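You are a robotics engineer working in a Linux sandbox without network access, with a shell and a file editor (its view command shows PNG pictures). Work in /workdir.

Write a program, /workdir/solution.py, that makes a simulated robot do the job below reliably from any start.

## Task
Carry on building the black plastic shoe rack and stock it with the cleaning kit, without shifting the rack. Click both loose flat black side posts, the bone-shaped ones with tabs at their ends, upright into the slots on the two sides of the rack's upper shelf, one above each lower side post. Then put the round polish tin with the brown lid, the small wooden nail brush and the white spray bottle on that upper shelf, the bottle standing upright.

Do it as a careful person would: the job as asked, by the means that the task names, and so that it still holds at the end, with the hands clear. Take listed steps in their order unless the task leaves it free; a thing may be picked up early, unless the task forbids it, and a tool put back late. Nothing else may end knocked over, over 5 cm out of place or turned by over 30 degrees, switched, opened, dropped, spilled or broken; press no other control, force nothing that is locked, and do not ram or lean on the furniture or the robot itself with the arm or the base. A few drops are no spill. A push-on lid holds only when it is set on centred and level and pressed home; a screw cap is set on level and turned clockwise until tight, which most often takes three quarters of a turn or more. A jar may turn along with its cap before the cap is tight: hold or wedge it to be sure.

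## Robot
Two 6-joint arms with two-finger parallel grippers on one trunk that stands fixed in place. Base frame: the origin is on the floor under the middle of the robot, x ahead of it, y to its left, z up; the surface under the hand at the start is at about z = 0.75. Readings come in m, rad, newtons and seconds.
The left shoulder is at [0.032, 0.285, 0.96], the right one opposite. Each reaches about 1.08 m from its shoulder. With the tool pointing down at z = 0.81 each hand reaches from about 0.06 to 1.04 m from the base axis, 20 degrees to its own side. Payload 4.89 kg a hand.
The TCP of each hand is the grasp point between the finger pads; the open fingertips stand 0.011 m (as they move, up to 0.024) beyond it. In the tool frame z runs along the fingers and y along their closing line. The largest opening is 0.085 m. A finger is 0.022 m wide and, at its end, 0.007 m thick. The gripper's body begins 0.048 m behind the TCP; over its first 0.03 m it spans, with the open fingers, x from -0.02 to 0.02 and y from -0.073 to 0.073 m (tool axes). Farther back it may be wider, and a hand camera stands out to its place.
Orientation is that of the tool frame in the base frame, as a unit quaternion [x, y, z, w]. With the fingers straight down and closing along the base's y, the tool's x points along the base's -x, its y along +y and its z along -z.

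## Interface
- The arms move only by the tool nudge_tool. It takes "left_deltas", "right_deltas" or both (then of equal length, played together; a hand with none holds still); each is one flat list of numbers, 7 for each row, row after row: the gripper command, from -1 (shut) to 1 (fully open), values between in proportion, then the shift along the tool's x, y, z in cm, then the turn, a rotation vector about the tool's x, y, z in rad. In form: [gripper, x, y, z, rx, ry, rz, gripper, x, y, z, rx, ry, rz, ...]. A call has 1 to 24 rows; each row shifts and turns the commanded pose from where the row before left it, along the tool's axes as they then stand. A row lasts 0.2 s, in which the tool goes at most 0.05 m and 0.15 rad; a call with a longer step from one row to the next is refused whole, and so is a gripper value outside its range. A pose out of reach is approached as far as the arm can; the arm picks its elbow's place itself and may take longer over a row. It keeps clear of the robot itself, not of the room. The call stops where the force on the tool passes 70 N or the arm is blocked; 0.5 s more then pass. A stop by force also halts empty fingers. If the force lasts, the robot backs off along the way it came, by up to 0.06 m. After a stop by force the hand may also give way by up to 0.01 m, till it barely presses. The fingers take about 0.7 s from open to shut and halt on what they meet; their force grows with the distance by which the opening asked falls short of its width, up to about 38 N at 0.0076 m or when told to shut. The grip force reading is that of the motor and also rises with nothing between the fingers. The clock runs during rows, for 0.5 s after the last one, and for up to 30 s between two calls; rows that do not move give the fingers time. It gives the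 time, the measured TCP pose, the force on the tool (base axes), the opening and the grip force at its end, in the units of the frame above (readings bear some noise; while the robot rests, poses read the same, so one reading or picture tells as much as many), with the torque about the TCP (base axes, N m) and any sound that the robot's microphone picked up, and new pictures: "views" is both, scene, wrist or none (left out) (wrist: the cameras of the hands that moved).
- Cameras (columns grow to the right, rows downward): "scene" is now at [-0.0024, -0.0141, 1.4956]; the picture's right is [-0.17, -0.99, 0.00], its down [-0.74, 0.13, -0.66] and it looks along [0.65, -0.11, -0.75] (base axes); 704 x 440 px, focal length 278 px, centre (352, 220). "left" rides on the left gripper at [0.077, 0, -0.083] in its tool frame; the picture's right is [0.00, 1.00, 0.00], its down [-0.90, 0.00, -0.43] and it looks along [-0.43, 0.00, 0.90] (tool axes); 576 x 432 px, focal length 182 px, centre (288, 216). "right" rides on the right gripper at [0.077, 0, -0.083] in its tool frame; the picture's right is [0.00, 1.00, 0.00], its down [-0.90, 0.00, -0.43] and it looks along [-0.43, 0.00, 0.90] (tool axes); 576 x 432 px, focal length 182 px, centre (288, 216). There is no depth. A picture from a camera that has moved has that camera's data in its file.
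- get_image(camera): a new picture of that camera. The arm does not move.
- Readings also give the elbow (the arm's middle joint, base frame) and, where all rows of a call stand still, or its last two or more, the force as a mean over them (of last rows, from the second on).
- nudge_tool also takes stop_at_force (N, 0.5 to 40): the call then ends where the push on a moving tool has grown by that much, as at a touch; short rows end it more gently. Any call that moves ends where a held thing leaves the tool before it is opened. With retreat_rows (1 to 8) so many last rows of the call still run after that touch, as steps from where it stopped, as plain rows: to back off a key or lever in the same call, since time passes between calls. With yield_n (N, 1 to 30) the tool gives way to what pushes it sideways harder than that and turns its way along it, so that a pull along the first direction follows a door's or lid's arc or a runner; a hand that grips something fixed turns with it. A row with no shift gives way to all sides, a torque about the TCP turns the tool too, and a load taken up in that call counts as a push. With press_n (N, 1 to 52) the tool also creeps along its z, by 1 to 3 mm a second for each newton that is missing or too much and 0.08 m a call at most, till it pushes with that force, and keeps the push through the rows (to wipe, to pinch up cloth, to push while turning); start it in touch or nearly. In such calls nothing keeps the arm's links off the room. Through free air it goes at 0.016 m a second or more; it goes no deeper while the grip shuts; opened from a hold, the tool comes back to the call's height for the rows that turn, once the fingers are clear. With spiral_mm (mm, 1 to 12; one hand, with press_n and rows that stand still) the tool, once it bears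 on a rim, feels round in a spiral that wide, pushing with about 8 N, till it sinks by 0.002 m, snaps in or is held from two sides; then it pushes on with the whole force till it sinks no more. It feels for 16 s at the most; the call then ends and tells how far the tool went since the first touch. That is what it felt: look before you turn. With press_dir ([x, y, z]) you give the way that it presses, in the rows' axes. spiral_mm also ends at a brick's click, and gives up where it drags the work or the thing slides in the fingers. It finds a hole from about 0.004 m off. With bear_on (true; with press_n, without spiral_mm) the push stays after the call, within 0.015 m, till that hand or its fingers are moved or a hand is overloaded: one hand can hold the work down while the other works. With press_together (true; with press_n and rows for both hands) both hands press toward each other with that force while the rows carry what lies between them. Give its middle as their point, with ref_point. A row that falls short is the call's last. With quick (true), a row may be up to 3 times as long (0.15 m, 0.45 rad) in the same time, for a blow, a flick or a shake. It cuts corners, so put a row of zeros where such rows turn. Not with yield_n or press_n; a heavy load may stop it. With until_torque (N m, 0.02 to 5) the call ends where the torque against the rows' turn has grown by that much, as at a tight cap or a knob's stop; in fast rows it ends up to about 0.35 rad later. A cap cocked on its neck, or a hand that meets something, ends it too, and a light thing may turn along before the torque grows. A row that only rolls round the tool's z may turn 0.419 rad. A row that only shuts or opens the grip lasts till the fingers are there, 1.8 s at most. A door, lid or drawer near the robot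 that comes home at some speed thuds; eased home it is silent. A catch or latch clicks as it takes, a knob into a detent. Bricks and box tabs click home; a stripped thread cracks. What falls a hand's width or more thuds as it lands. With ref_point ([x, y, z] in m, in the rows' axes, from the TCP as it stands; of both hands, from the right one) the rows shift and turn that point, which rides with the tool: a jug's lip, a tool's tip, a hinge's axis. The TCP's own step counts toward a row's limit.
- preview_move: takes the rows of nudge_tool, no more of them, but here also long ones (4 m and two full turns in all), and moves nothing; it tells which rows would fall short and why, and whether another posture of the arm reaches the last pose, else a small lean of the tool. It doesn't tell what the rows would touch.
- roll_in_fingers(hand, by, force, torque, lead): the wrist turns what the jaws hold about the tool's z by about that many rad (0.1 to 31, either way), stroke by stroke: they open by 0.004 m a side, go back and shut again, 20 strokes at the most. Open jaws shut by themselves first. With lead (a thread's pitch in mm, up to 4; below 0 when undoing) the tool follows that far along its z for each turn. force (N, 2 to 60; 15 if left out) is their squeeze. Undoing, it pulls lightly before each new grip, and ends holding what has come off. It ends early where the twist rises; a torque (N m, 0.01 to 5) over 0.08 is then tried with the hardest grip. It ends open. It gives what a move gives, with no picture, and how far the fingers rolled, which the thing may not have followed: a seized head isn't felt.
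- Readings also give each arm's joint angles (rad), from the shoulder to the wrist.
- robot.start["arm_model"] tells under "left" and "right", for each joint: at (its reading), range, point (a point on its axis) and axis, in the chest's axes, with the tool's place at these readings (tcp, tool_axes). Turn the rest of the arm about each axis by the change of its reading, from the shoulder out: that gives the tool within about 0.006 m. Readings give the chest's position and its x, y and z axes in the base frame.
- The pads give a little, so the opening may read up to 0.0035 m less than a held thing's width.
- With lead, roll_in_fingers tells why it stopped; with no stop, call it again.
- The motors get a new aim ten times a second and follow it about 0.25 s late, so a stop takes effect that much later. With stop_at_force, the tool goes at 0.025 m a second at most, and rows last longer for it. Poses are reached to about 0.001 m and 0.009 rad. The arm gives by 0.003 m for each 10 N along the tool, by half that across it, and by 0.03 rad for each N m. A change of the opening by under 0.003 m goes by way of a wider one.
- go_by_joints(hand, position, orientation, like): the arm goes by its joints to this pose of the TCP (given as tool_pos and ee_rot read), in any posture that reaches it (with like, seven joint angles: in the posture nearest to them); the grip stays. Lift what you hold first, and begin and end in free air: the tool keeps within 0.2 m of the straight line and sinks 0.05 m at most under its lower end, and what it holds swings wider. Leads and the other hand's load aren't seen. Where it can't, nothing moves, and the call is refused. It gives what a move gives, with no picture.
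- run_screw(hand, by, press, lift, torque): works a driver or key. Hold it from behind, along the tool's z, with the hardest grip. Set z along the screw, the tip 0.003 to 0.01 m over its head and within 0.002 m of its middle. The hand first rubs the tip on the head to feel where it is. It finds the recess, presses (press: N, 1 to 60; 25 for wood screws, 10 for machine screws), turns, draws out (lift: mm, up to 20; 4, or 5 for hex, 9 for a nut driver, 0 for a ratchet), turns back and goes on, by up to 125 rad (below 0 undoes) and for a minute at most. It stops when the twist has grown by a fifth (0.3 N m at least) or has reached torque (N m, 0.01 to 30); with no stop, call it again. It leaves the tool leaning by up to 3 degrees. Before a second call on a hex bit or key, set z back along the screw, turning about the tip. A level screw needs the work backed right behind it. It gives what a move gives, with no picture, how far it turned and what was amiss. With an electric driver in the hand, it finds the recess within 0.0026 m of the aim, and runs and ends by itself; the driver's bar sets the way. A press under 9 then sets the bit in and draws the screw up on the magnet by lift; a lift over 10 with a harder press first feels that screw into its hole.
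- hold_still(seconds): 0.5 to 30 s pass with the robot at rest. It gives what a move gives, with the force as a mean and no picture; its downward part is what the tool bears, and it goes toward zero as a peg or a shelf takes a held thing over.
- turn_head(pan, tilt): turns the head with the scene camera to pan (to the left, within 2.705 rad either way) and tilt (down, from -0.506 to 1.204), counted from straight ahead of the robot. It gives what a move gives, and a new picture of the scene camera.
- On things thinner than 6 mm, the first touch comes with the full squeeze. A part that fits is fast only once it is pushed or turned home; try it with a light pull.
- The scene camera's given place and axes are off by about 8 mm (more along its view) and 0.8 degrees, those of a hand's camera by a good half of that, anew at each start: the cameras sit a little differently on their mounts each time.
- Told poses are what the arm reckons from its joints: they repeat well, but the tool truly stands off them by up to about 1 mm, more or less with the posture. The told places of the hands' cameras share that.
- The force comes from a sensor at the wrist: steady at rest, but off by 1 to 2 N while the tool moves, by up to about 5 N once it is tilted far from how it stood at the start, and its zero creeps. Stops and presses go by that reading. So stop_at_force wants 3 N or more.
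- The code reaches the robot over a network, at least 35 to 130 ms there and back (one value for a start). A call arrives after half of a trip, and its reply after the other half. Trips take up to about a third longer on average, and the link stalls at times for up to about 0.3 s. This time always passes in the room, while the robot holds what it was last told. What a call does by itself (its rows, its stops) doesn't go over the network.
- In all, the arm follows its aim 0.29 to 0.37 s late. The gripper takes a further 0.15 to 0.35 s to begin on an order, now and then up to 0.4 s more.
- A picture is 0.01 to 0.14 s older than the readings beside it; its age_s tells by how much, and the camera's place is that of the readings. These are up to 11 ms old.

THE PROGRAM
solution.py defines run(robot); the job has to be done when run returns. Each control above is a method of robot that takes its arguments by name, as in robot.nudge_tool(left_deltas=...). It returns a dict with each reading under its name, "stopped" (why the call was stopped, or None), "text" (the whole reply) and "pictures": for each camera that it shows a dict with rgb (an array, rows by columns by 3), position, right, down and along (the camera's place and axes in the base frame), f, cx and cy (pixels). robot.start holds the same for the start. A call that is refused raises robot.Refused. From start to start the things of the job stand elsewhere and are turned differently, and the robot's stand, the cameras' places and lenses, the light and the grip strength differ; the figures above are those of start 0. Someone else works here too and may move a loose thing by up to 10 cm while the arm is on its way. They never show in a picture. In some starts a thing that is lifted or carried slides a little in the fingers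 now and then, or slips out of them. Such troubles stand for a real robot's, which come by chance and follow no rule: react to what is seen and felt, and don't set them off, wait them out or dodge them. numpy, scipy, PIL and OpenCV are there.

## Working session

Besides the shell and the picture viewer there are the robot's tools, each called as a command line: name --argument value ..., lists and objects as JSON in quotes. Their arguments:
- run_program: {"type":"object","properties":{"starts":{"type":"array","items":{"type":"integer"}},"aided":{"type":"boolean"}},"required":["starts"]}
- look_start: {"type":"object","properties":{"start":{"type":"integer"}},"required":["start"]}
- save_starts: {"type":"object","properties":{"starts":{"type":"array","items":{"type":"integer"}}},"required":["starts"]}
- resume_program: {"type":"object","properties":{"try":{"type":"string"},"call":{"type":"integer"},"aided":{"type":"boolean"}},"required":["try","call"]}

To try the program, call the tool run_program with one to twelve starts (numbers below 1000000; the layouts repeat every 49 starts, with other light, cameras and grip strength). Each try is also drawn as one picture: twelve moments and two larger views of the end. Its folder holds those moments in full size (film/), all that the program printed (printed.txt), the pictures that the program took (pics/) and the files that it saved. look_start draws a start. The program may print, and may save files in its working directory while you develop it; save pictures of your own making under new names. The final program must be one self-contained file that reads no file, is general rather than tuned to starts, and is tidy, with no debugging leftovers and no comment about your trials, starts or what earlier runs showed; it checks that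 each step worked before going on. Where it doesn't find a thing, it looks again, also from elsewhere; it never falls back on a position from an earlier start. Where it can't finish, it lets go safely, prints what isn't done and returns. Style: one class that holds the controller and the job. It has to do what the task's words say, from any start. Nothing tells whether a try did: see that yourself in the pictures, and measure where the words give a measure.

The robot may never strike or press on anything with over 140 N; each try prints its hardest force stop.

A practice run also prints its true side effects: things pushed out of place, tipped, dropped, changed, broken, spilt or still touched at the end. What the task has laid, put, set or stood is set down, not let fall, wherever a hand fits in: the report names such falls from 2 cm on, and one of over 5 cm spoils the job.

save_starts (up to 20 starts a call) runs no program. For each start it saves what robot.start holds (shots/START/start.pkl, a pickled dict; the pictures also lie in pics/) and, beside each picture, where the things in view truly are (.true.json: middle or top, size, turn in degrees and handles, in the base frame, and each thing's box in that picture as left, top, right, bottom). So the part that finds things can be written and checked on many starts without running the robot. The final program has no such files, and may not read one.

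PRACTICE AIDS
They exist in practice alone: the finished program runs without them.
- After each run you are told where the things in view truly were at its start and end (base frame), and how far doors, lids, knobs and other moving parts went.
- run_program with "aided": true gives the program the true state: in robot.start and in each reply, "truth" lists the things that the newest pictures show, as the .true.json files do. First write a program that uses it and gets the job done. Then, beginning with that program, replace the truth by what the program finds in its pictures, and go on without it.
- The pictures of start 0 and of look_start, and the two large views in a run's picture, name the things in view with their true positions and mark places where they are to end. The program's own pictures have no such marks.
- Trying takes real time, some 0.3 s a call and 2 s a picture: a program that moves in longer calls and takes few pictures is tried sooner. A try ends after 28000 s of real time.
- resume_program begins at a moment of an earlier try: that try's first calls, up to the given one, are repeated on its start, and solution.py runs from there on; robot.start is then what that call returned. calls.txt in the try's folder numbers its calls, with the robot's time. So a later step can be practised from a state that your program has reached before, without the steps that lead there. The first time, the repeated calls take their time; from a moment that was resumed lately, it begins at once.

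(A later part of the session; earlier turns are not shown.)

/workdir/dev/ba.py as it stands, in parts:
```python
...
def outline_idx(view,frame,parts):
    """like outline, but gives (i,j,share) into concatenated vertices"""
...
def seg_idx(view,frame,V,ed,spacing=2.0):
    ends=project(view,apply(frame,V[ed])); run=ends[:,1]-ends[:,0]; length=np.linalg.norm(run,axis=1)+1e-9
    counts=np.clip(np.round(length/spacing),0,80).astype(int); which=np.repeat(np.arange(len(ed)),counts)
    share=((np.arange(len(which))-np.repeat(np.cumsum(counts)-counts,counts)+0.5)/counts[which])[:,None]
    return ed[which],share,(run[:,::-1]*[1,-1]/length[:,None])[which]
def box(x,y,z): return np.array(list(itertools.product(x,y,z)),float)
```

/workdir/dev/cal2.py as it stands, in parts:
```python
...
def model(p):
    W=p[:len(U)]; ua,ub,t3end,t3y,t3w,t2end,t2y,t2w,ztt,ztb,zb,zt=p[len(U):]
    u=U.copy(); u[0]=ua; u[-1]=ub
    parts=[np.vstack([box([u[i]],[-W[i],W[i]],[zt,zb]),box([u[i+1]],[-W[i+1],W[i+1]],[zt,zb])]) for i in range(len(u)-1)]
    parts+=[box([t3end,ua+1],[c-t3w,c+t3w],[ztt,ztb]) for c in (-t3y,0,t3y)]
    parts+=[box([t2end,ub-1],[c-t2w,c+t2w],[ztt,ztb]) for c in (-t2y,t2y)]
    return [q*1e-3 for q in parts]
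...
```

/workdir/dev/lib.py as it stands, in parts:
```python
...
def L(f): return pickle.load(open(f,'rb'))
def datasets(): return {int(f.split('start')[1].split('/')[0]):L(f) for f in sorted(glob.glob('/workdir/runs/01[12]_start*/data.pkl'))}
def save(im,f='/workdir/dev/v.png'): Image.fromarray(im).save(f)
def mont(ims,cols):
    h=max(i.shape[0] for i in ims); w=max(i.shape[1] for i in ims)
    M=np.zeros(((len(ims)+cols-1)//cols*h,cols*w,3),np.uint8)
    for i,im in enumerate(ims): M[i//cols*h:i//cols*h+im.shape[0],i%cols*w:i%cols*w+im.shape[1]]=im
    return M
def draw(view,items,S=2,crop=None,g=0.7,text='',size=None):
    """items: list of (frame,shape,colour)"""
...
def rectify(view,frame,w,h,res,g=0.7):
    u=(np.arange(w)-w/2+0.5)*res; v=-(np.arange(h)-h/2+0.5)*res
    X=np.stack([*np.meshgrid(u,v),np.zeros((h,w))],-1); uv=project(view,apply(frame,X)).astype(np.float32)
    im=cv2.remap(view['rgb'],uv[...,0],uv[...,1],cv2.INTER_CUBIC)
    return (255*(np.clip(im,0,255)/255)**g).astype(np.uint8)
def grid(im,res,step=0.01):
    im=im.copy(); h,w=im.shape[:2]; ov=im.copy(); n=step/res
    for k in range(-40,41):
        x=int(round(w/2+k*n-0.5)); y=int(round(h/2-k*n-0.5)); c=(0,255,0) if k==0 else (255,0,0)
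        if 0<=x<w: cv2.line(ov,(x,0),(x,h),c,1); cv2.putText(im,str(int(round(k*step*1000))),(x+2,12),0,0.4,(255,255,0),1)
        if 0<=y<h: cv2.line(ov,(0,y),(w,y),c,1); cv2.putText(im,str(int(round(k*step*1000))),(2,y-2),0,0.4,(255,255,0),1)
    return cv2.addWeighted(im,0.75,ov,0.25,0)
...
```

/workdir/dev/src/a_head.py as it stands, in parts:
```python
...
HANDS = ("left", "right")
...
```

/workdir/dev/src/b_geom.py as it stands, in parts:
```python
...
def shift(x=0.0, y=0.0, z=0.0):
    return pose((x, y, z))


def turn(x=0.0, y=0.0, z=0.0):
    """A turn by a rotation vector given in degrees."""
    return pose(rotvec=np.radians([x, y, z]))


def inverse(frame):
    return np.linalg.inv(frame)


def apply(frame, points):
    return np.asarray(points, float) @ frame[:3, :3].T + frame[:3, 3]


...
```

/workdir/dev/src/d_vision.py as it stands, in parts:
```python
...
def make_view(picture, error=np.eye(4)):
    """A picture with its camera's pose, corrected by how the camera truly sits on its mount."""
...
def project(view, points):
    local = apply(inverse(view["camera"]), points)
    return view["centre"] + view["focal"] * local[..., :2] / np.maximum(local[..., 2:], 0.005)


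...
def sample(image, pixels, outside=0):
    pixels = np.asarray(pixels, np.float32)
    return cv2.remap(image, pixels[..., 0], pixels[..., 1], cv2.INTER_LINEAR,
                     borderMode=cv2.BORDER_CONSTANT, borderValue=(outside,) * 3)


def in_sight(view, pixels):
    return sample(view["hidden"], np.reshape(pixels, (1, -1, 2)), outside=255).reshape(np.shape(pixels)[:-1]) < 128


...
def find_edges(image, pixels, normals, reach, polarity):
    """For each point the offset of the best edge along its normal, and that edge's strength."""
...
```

View /workdir/dev/v.png

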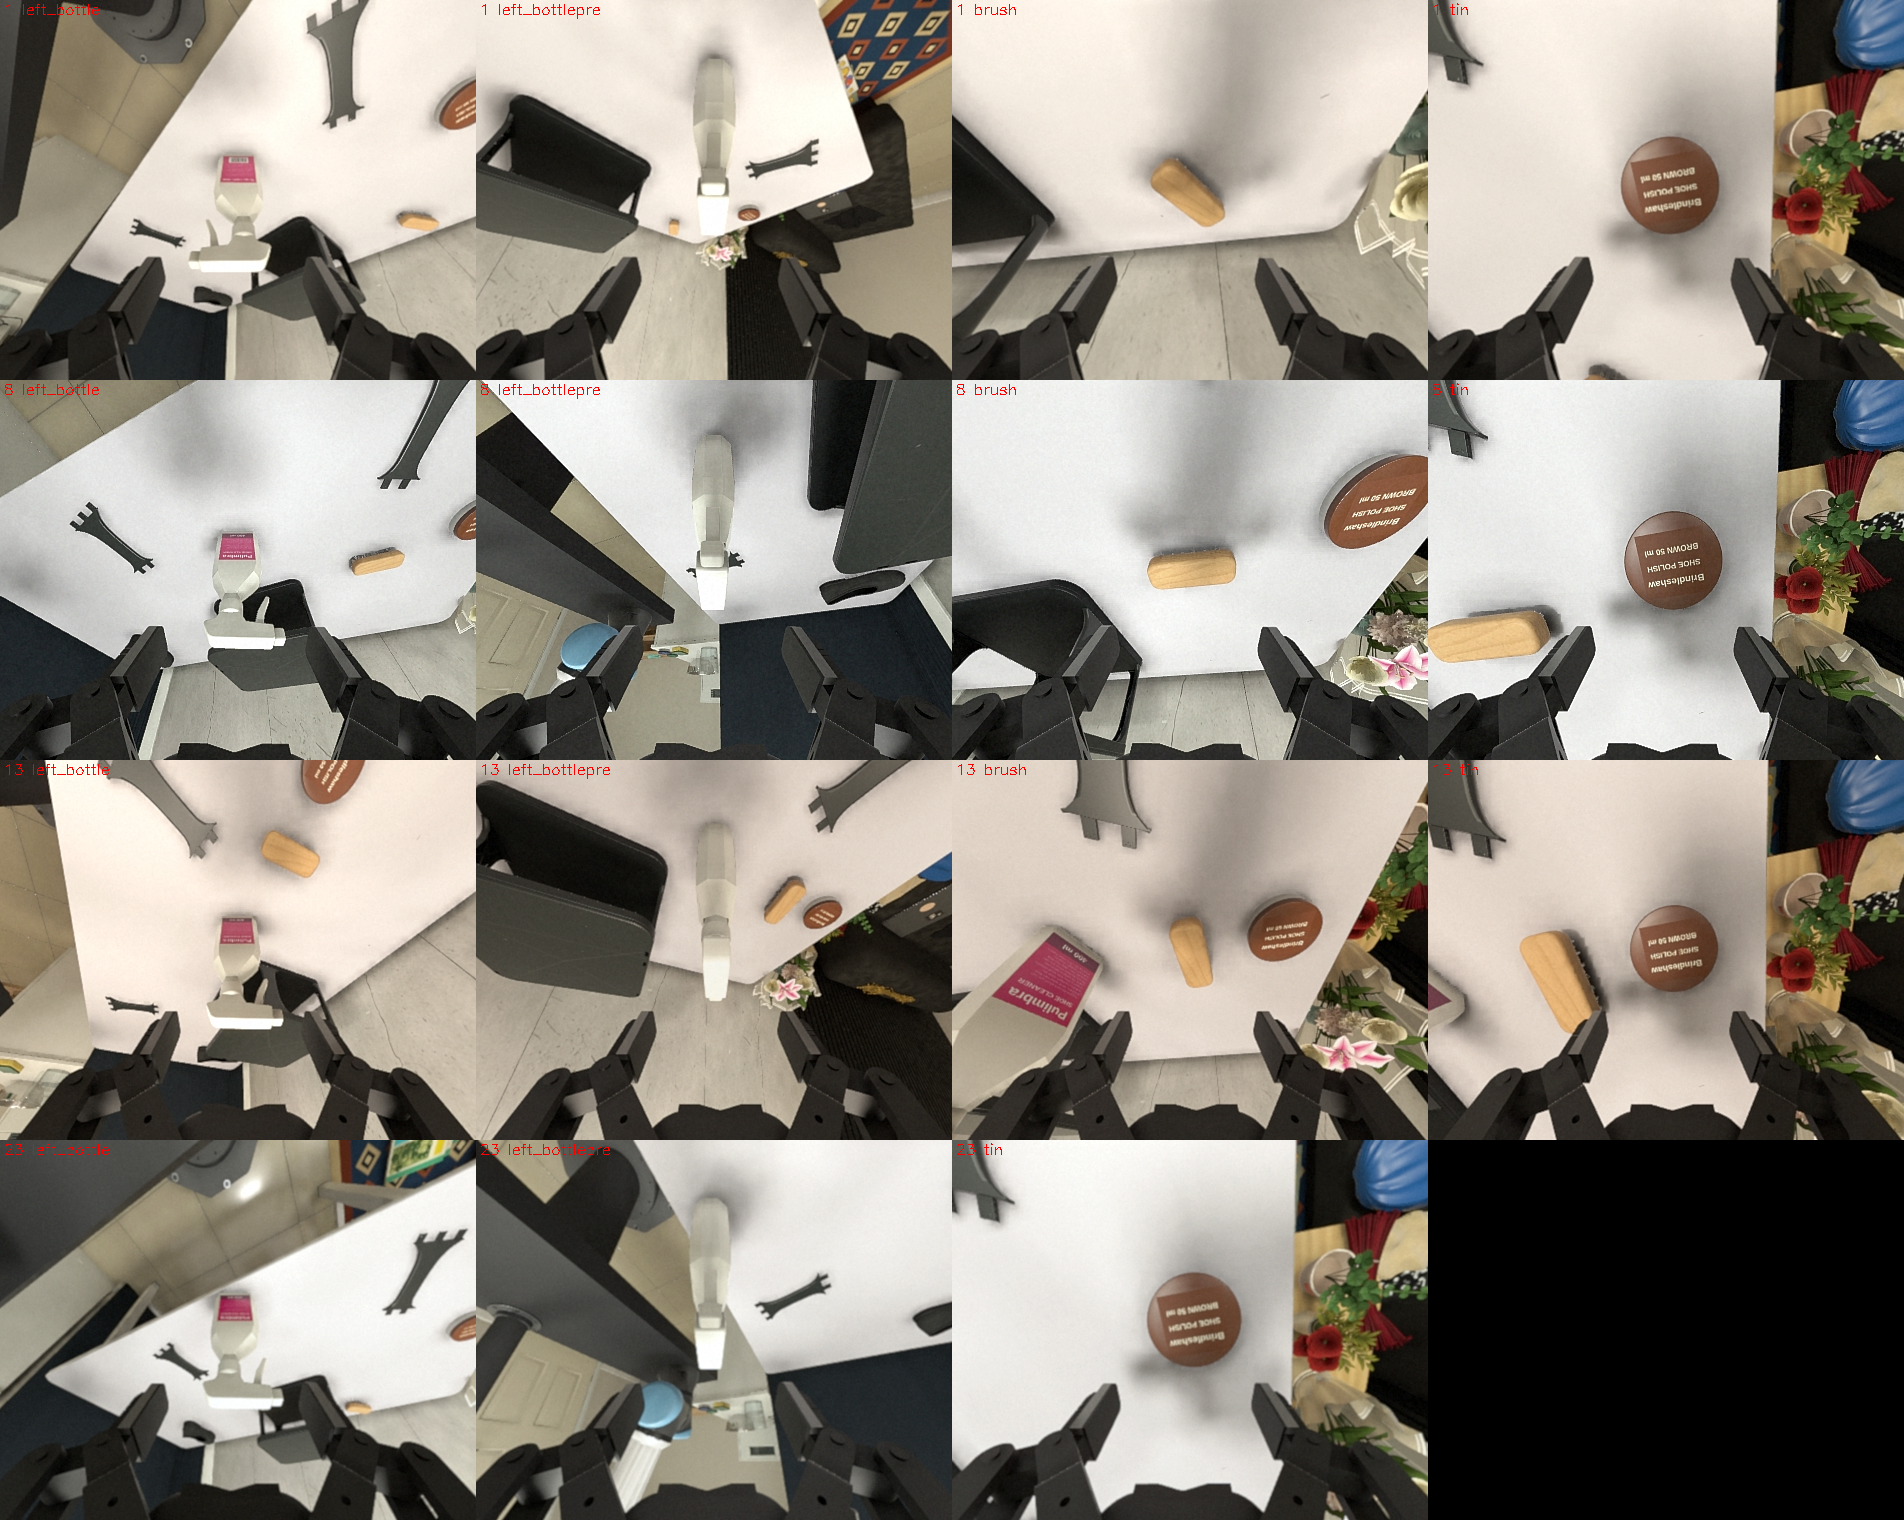

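```bash
cd /workdir/dev; cat > t7.py <<'E'
from ba import *
D=datasets(); C=L('cal2.pkl')['err']
def wb(rgb):
    s=rgb[::4,::4].reshape(-1,3); g=s.sum(1); lo,hi=np.percentile(g,[80,95]); return s[(g>=lo)&(g<=hi)].mean(0)
def hs(v,F,pts):
    w=wb(v['rgb']); c=sample(v['rgb'],project(v,apply(F,pts))[None])[0]/w; c=np.median(c,0)
    a,b=c[0]-c[1],c[1]-c[2]; return np.round([np.degrees(np.arctan2(b,a)),100*np.hypot(a,b),100*c.mean()]).astype(int)
g=lambda xs,ys,zs: np.array(list(itertools.product(xs,ys,zs)))
for s,d in D.items():
    T=d['things']; out=[]
    for k in ('home_left','tin','brush'):
        if k in d:
            v=make_view(d[k],C[s,'left']); out.append((k[:4],'w',wb(v['rgb']).astype(int)))
            if k!='brush': out.append(hs(v,T['tin'],g(np.linspace(-.025,.025,7),np.linspace(-.025,.025,7),[.023])))
            if k!='tin': out.append(hs(v,T['brush'],g(np.linspace(-.035,.035,7),np.linspace(-.008,.008,3),[.034])))
    for h in HANDS:
      for k in (h+'_bottle','home_'+h):
        if k in d:
            v=make_view(d[k],C[s,h]); sg=np.sign(apply(inverse(T['bottle']),v['camera'][:3,3])[1])
            out.append(hs(v,T['bottle'],g(np.linspace(-.025,.025,7),[sg*.025],np.linspace(.02,.1,7))))
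    print(s,*[o if not isinstance(o,tuple) else '|%s %s'%(o[0],o[2]) for o in out])
E
python3 t7.py
cat > t6.py <<'E'
from lib import *
D=datasets(); C=L('cal2.pkl')['err']
ims=[]
for s,k,h in ((1,'left_rack0','left'),(1,'left_rack1','left'),(13,'right_rack0','right'),(13,'right_rack1','right'),(8,'home_left','left'),(23,'home_right','right')):
    v=make_view(D[s][k],C[s,h]); ims.append(draw(v,[],1,None,0.6))
for s,k,h in ((1,'left_rack1','left'),(13,'right_rack1','right'),(8,'left_rack0','left')):
    v=make_view(D[s][k],C[s,h]); ims.append(grid(rectify(v,D[s]['things']['rack'],576,576,0.0005,0.5),0.0005,0.04))
save(mont(ims,3))
E
python3 t6.py
```

```text
0 |home [192 186 180] [27 22 55] [53 31 96] |tin [204 199 201] [28 15 34] |brus [193 188 188] [52 27 61] [-19  36  47] [-24  47  57] [-18  31  46] [-20  30  55]
8 |home [219 219 211] [24 24 49] [54 33 88] |tin [234 235 233] [29 15 31] |brus [235 235 233] [54 31 74] [-18  43  53] [-21  30  58] [-19  37  48] [44  1 71]
1 |home [226 215 197] [27 25 54] [57 31 91] |tin [236 225 214] [28 17 34] |brus [242 231 219] [55 26 60] [-19  41  53] [-21  43  56] [-17  31  43] [-17  31  54]
11 |home [238 208 183] [28 25 51] [57 28 88] |tin [244 213 193] [26 17 31] |brus [254 233 211] [45 33 70] [-15  46  56] [-18  46  58] [-16  32  45] [-19  19  59]
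13 |home [207 194 173] [31 26 59] [57 31 98] |tin [227 212 198] [28 18 34] |brus [221 207 193] [55 32 75] [-16  33  46] [-21  54  60] [-17  24  42] [-15  22  49]
15 |home [228 215 201] [25 25 50] [57 30 92] |tin [246 233 226] [28 16 31] |brus [254 249 242] [50 31 68] [-18  48  51] [-21  53  60] [-16  37  49] [-18  38  51]
17 |home [206 207 204] [23 24 50] [53 31 95] |tin [225 229 235] [26 16 33] |brus [207 210 216] [ 4  6 90] [-19  47  47] [-25  50  60] [-18  35  45] [-19  33  57]
21 |home [219 218 215] [24 23 49] [53 31 94] |tin [242 242 247] [26 15 29] |brus [220 220 225] [54 30 75] [-18  40  50] [-23  33  65] [-21  37  51] [-21  38  48]
23 |home [214 211 200] [28 22 57] [57 28 87] |tin [238 236 232] [27 15 33] [-12  34  46] [-10  29  50] [-14  32  46] [-18  28  65]
3 |home [220 216 210] [25 25 48] [54 31 89] |tin [216 214 216] [26 15 30] |brus [206 202 204] [51 26 59] [-20  47  48] [-23  58  59] [-17  28  40] [-17  29  41]
41 |home [200 190 176] [25 25 52] [-43   0  24] |tin [201 192 184] [29 16 32] |brus [250 241 233] [54 28 65] [-17  41  50] [-23  54  61] [-15  29  46] [-18  18  91]
45 |home [229 226 221] [23 23 56] [55 29 92] |tin [236 235 241] [25 15 30] |brus [213 212 217] [53 30 73] [-19  39  47] [-23  54  58] [-18  28  41] [-17  28  46]
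```

View /workdir/dev/v.png

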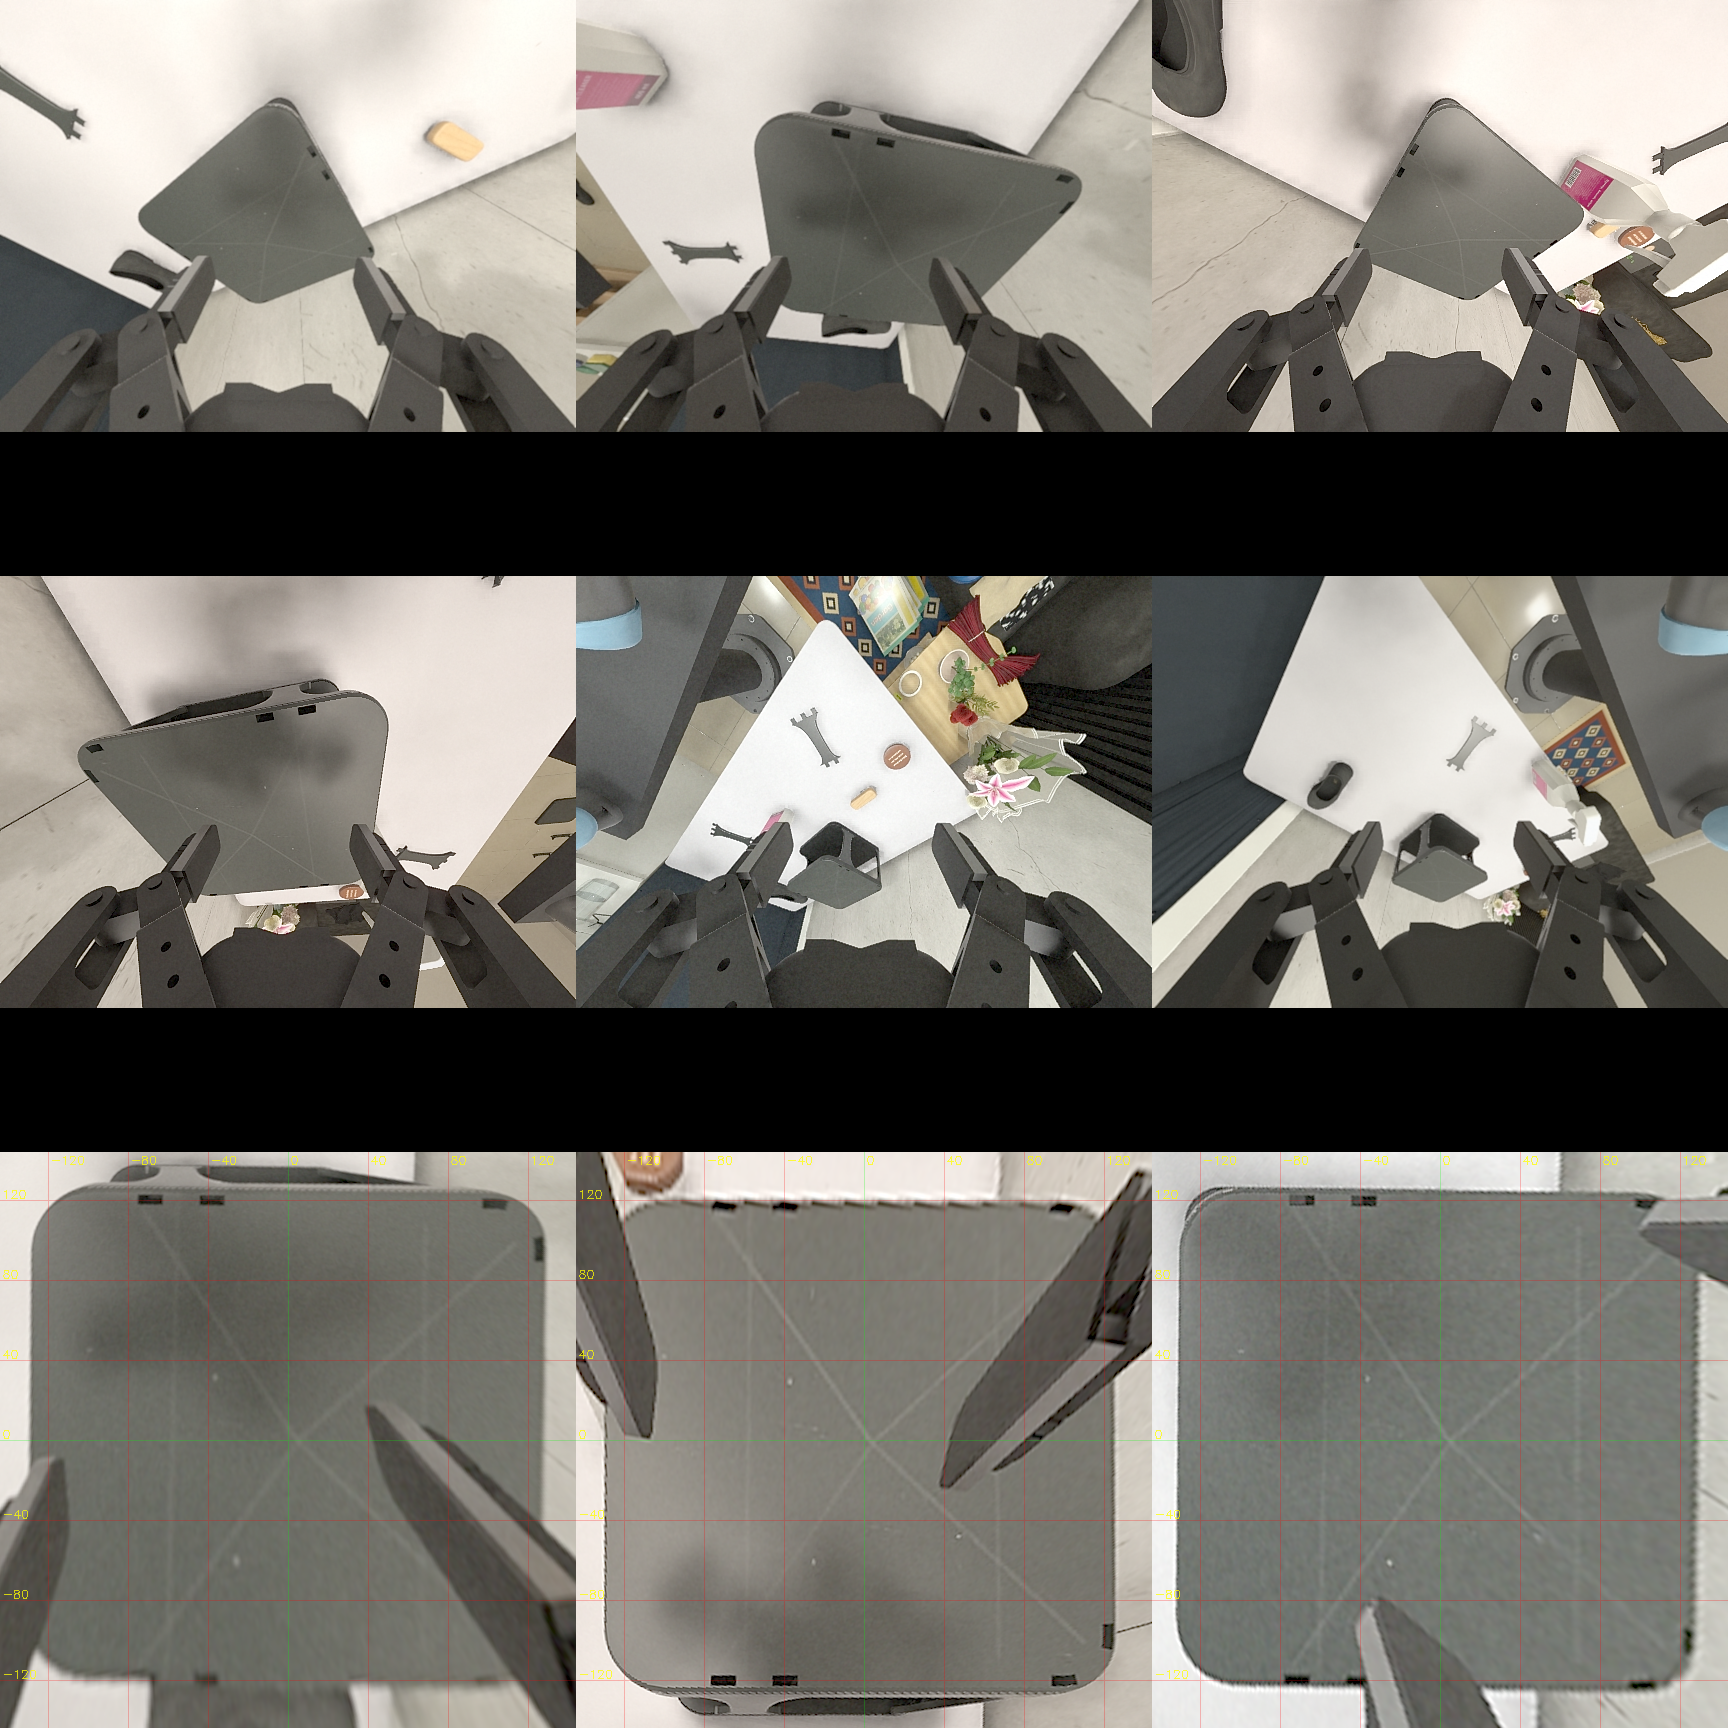

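```bash
cd /workdir/dev; cat >> ba.py <<'E'
def wb(rgb):
    s=rgb[::4,::4].reshape(-1,3); g=s.sum(1); lo,hi=np.percentile(g,[80,95]); return s[(g>=lo)&(g<=hi)].mean(0)
def tint(v,hue):
    c=v['rgb']/wb(v['rgb']); a,b=c[...,0]-c[...,1],c[...,1]-c[...,2]
    return (-300*np.hypot(a,b)*np.exp(-((np.degrees(np.arctan2(b,a))-hue)/20)**2)).astype(np.float32)
def rbox(x,y,r,z,n=5,cx=0):
    a=np.radians(np.linspace(0,90,n)); q=np.column_stack([x-r+r*np.cos(a),y-r+r*np.sin(a),0*a+z])
    return np.vstack([q*[sx,sy,1] for sx in (1,-1) for sy in (1,-1)])+[cx,0,0]
def ba_model(model,P0,groups,polarity=1,reaches=(6,5,4,3,3,2,2,2,2,2,2),psig=3,gsig=(1,1,1.),faint=6):
    """groups: list of dict(frame, views=[(view,image)]); model(p,view,frame)-> list of parts or edge array (m)"""
    names=list(P0); p0=np.array([P0[k] for k in names],float); p=p0.copy()
    M=lambda p,v,F: model(dict(zip(names,p*1e-3)),v,F)
    for g in groups: g['x']=np.zeros(3)
    fr=lambda g,x: g['frame']@shift(x[0]*1e-3,x[1]*1e-3)@turn(z=x[2])
    for it,reach in enumerate(reaches):
        n=len(p)+3*len(groups); H=np.zeros((n,n)); b=np.zeros(n); allr=[]
        for gi,g in enumerate(groups):
            for v,img in g['views']:
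                F=fr(g,g['x']); m=M(p,v,F); flat=(lambda m: np.vstack(m)) if isinstance(m,list) else (lambda m: m.reshape(-1,3)); V=flat(m)
                dV=[(flat(M(p+0.01*e,v,F))-V)/0.01 for e in np.eye(len(p))]
                I,sh,nr=outline_idx(v,F,m) if isinstance(m,list) else seg_idx(v,F,V,np.arange(len(V)).reshape(-1,2))
                if len(I)<5: continue
                P=V[I[:,0]]*(1-sh)+V[I[:,1]]*sh; px=project(v,apply(F,P)); off,st=find_edges(img,px,nr,reach,polarity); tg=np.sum(px*nr,1)+off
                res=lambda x,P: np.sum(project(v,apply(fr(g,x),P))*nr,1)-tg
                r=res(g['x'],P); J=np.array([(res(g['x'],P+0.01*(q[I[:,0]]*(1-sh)+q[I[:,1]]*sh))-r)/0.01 for q in dV]+[(res(g['x']+0.01*e,P)-r)/0.01 for e in np.eye(3)]).T
                w=(st>faint)/(1+(r/(reach/3))**2)**2*in_sight(v,px); idx=np.concatenate([np.arange(len(p)),len(p)+3*gi+np.arange(3)])
                H[np.ix_(idx,idx)]+=(J.T*w)@J; b[idx]+=(J.T*w)@r; allr.append(r[st>faint])
        pr=np.concatenate([np.full(len(p),psig)]+[np.array(gsig)*.3]*len(groups)); cur=np.concatenate([p-p0]+[g['x'] for g in groups])
        dx=-np.linalg.solve(H+np.diag(1/pr**2),b+cur/pr**2); p=p+dx[:len(p)]
        for gi,g in enumerate(groups): g['x']=g['x']+dx[len(p)+3*gi:][:3]
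    print('median',np.median(np.abs(np.concatenate(allr))).round(3),{k:round(float(x),2) for k,x in zip(names,p)})
    X=np.array([g['x'] for g in groups]); print(' offsets mean',X.mean(0),'std',X.std(0))
    return [(v,fr(g,g['x']),M(p,v,fr(g,g['x']))) for g in groups for v,_ in g['views']]
E
cat > cal4.py <<'E'
from ba import *
D=datasets(); C=L('cal2.pkl')['err']
def V(s,k): return make_view(D[s][k],C[s,D[s][k]['cam']])
ims=[]
def show(res,idx): ims.extend(draw(res[i][0],[(res[i][1],res[i][2],(0,255,0))],crop='auto',size=400) for i in idx)
def ring(r,z,n=24): a=np.arange(n)*2*np.pi/n; return np.column_stack([r*np.cos(a),r*np.sin(a),0*a+z])
G=[dict(frame=d['things']['tin'],views=[(v,tint(v,27)) for v in (V(s,k) for k in ('tin','left_post0','left_post3','brush') if k in d)]) for s,d in D.items()]
show(ba_model(lambda p,v,F:[np.vstack([ring(p['r'],p['z0']),ring(p['r1'],p['z1'])])],dict(r=38,r1=38,z0=14,z1=22),G,faint=10),[0,1,2,3])
G=[dict(frame=d['things']['brush'],views=[(v,tint(v,54)) for v in (V(s,k) for k in ('tin','left_rack0','brush') if k in d)]) for s,d in D.items() if s not in (17,)]
show(ba_model(lambda p,v,F:[np.vstack([rbox(p['x'],p['y'],p['r'],p['z0'],4),rbox(p['x'],p['y'],p['r'],p['z1'],4),rbox(p['x']-p['c'],p['y']-p['c'],p['r'],p['z2'],4)])],dict(x=47,y=18,r=9,z0=16,z1=30,z2=34,c=3),G,faint=10),[2,3,5,8])
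def rect(x0,x1,y0,y1): 
    c=np.array([[x0,y0,0],[x1,y0,0],[x1,y1,0],[x0,y1,0]]); return c
G=[dict(frame=d['things']['rack'],views=[(v,v['grey']) for v in (V(s,k) for k in d if k.startswith(h+'_rack'))]) for s,d in D.items() for h in HANDS]
def slots(p,v,F):
    sg=np.sign(apply(inverse(F),v['camera'][:3,3])[1])
    return [rect(c-p['l'],c+p['l'],sg*p['y']-p['w'],sg*p['y']+p['w'])+[0,0,p['z']] for c in (p['x']-p['d'],p['x']+p['d'])]
show(ba_model(slots,dict(x=-54,d=15.5,l=6,w=2.3,y=120.5,z=0),G,reaches=(3,3,2,2,2,2,2),gsig=(3,3,.1),faint=4),[0,1,2,3])
G=[dict(frame=d['things']['rack'],views=[(v,v['grey']) for v in (V(s,k) for k in d if '_rack' in k or 'home' in k or k.endswith('bottle'))]) for s,d in D.items()]
def rack(p,v,F):
    return [np.vstack([rbox(p['x'],p['y'],p['r'],z+dz,5,p['cx']) for z in (p['z0'],p['z1'])]) for dz in (0,p['dz'])]
show(ba_model(rack,dict(x=129,y=124,r=28,z0=-2,z1=-15,dz=-148,cx=0),G,faint=10),[0,1,2,3])
def label(p,v,F):
    sg=np.sign(apply(inverse(F),v['camera'][:3,3])[1]); z0=p['z0'] if sg>0 else p['z0b']
    return [box([p['cx']-p['x'],p['cx']+p['x']],[sg*p['y']],[z0,p['z1']])]
G=[dict(frame=d['things']['bottle'],views=[(v,tint(v,-19)) for v in (V(s,k) for k in d if k.endswith('bottle') or k[-5:] in('rack0','post0','post2')) if abs(apply(inverse(d['things']['bottle']),v['camera'][:3,3])[1])>0.1]) for s,d in D.items()]
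R=ba_model(label,dict(cx=0,x=30,y=25,z0=12,z0b=12,z1=105),G,faint=10); show(R,[3,4,9,12])
save(mont(ims,4))
E
time python3 cal4.py
```

```text
median 0.326 {'r': 37.29, 'r1': 37.61, 'z0': 14.06, 'z1': 22.0}
 offsets mean [ 0.093 -0.405  0.003] std [0.279 0.238 0.008]
median 0.318 {'x': 46.65, 'y': 17.15, 'r': 10.89, 'z0': 16.04, 'z1': 31.71, 'z2': 34.42, 'c': 2.72}
 offsets mean [ 0.084  0.191 -0.056] std [0.323 0.316 0.087]
median 0.161 {'x': -54.58, 'd': 15.48, 'l': 6.3, 'w': 2.57, 'y': 119.71, 'z': -0.48}
 offsets mean [-0.002  0.056 -0.002] std [0.637 0.583 0.002]
median 0.38 {'x': 130.12, 'y': 125.06, 'r': 31.02, 'z0': -1.65, 'z1': -16.2, 'dz': -147.09, 'cx': -1.03}
 offsets mean [-0.004 -0.255 -0.337] std [0.448 0.589 0.237]
median 0.329 {'cx': 1.67, 'x': 29.53, 'y': 25.33, 'z0': 13.92, 'z0b': 14.53, 'z1': 105.35}
 offsets mean [0.    0.122 0.141] std [0.472 0.412 0.32 ]
real	0m9.265s
user	0m8.750s
sys	0m0.731s
```

View /workdir/dev/v.png

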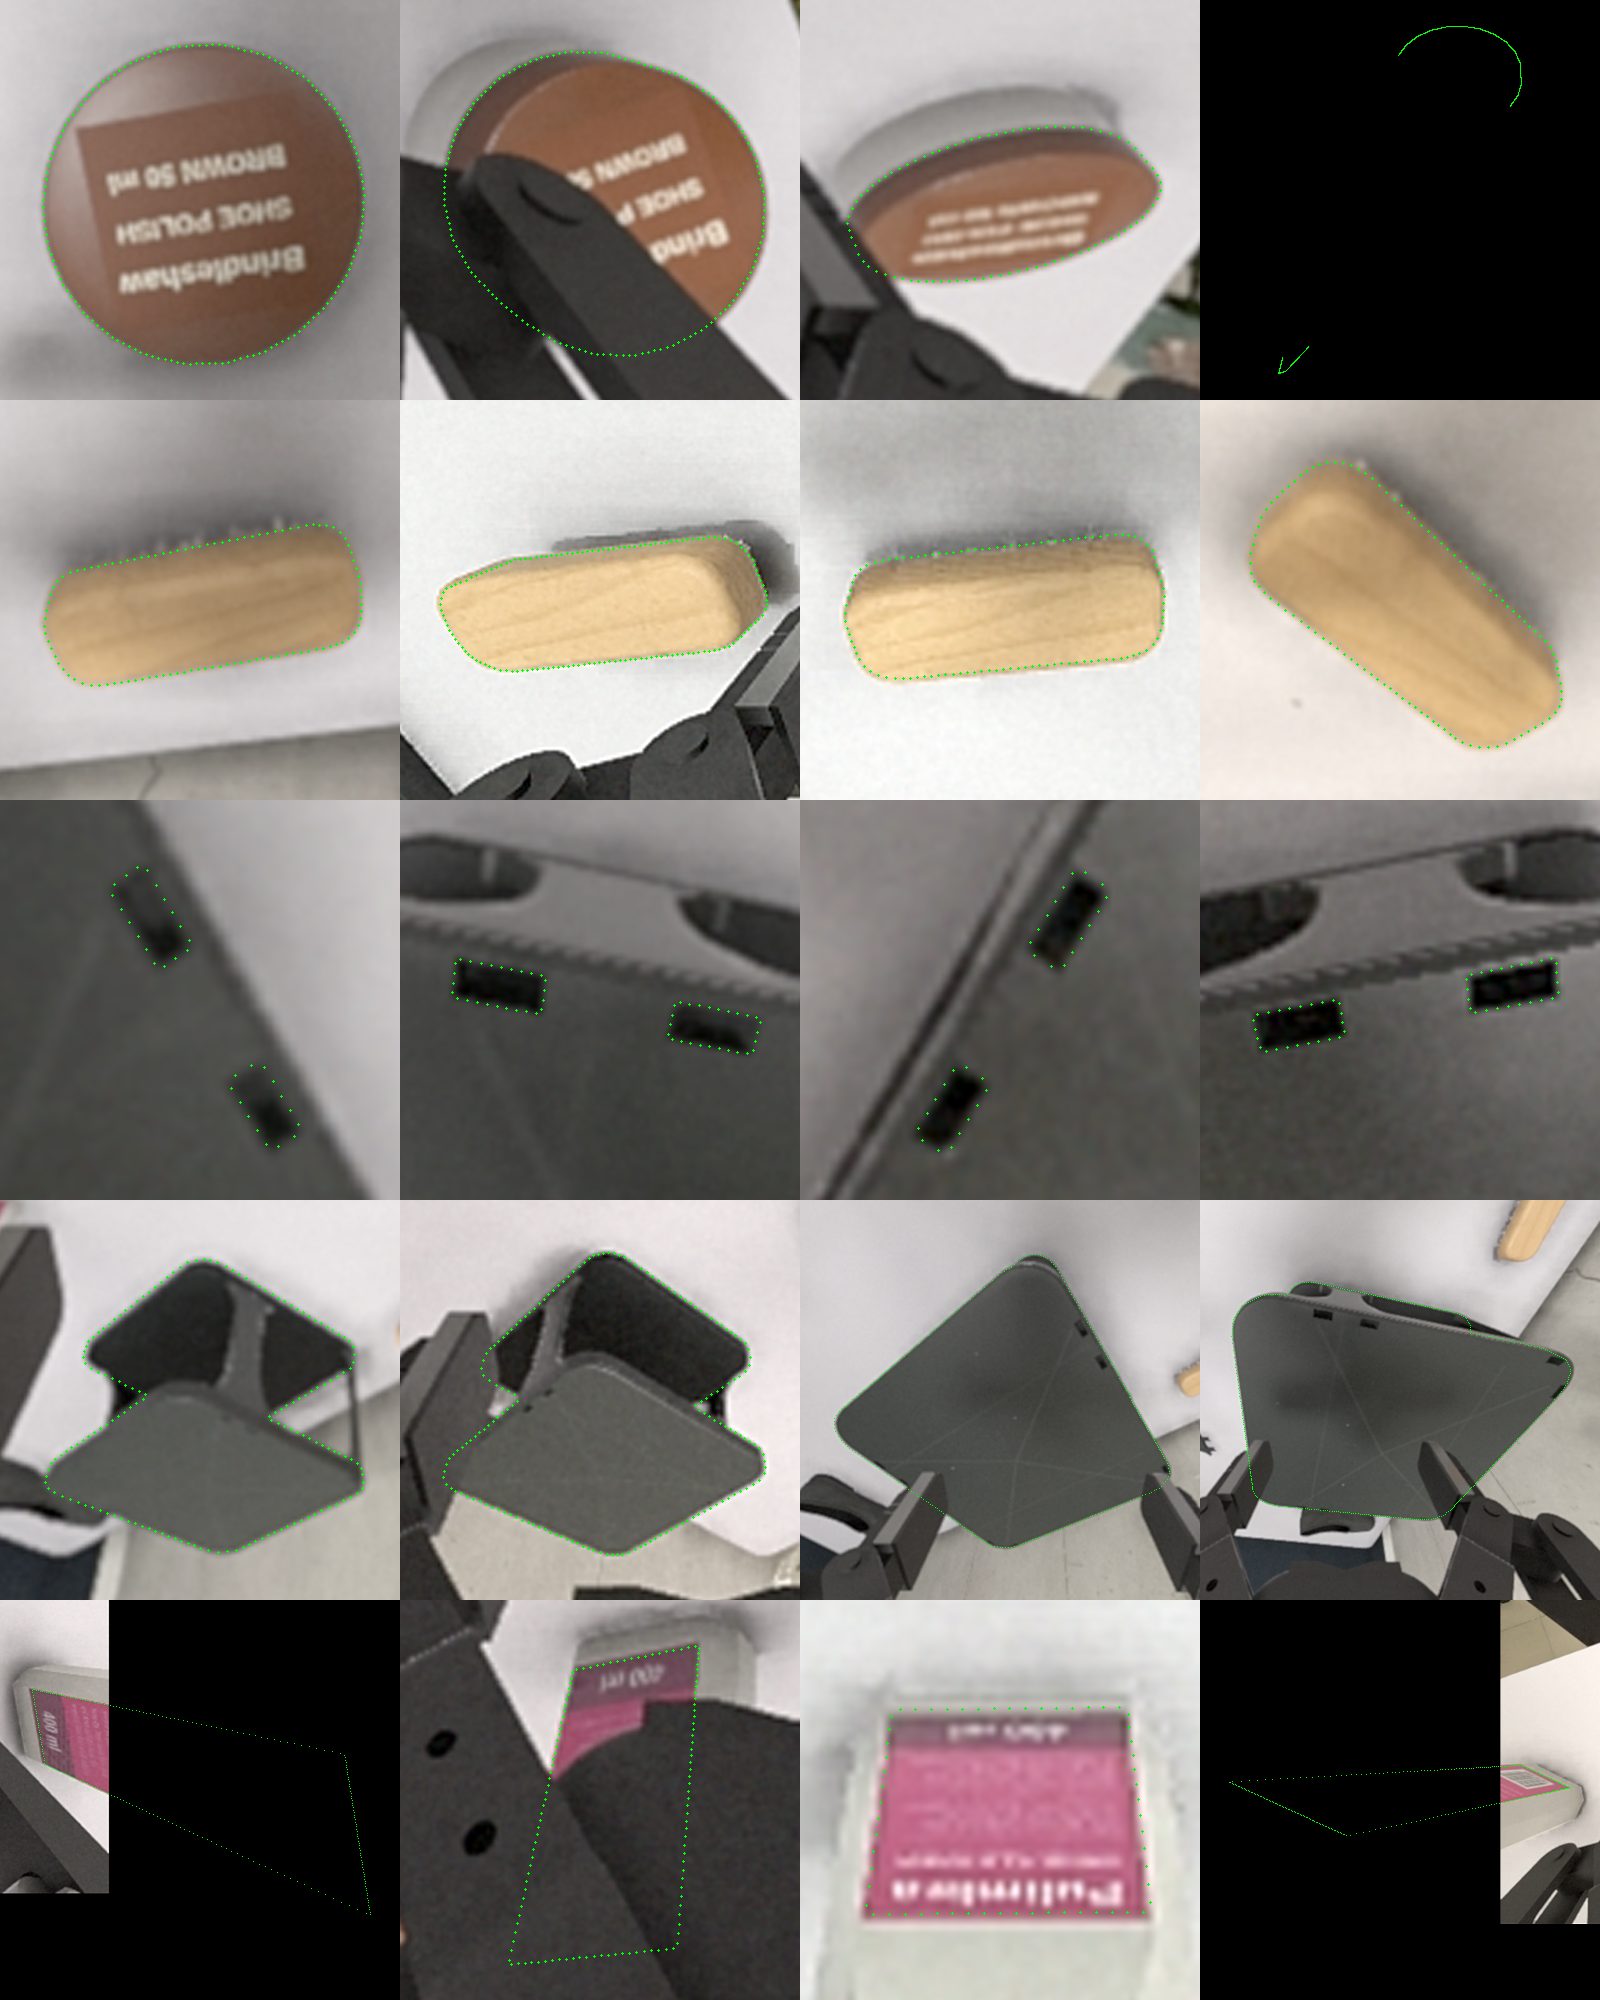

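```bash
cd /workdir/dev; cat > cal5.py <<'E'
from ba import *
D=datasets(); C=L('cal2.pkl')['err']
def V(s,k): return make_view(D[s][k],C[s,D[s][k]['cam']])
ims=[]
def show(res,idx): ims.extend(draw(res[i][0],[(res[i][1],res[i][2],(255,0,0))],crop='auto',size=450,g=1.3) for i in idx)
G=[dict(frame=d['things']['bottle']@shift(0.0017),views=[(v,v['grey']) for v in (V(s,k) for k in d if 'bottle' in k)]) for s,d in D.items()]
def ring(r,z,cx,n=12): a=np.arange(n)*2*np.pi/n; return np.column_stack([cx+r*np.cos(a),r*np.sin(a),0*a+z])
def bottle(p,v,F):
    return [np.vstack([rbox(p['x'],p['y'],p['r'],p['z0'],3),rbox(p['x'],p['y'],p['r'],p['z1'],3),ring(p['rs'],p['z2'],p['cx'])]),
      np.vstack([ring(p['rn'],p['z2'],p['cx']),ring(p['rn'],p['z3'],p['cx'])]),
      box([p['h0'],p['h1']],[-p['hy'],p['hy']],[p['z3'],p['z4']])]
R=ba_model(bottle,dict(x=39,y=25,r=10,z0=2,z1=133,z2=175,rs=15,rn=14,cx=6,z3=220,z4=245,h0=-52,h1=39,hy=13),G,polarity=0,faint=4,psig=5)
show(R,[0,1,3,4,5,6,8,9,12,13,16,17])
save(mont(ims,4))
E
time python3 cal5.py
```

```text
median 0.453 {'x': 39.79, 'y': 24.98, 'r': 9.03, 'z0': 10.99, 'z1': 120.99, 'z2': 164.54, 'rs': 19.97, 'rn': 16.11, 'cx': 7.62, 'z3': 220.55, 'z4': 243.55, 'h0': -55.99, 'h1': 38.71, 'hy': 12.02}
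 offsets mean [ 0.069 -0.022 -0.087] std [0.303 0.518 0.234]
real	0m3.688s
user	0m3.656s
sys	0m0.240s
```

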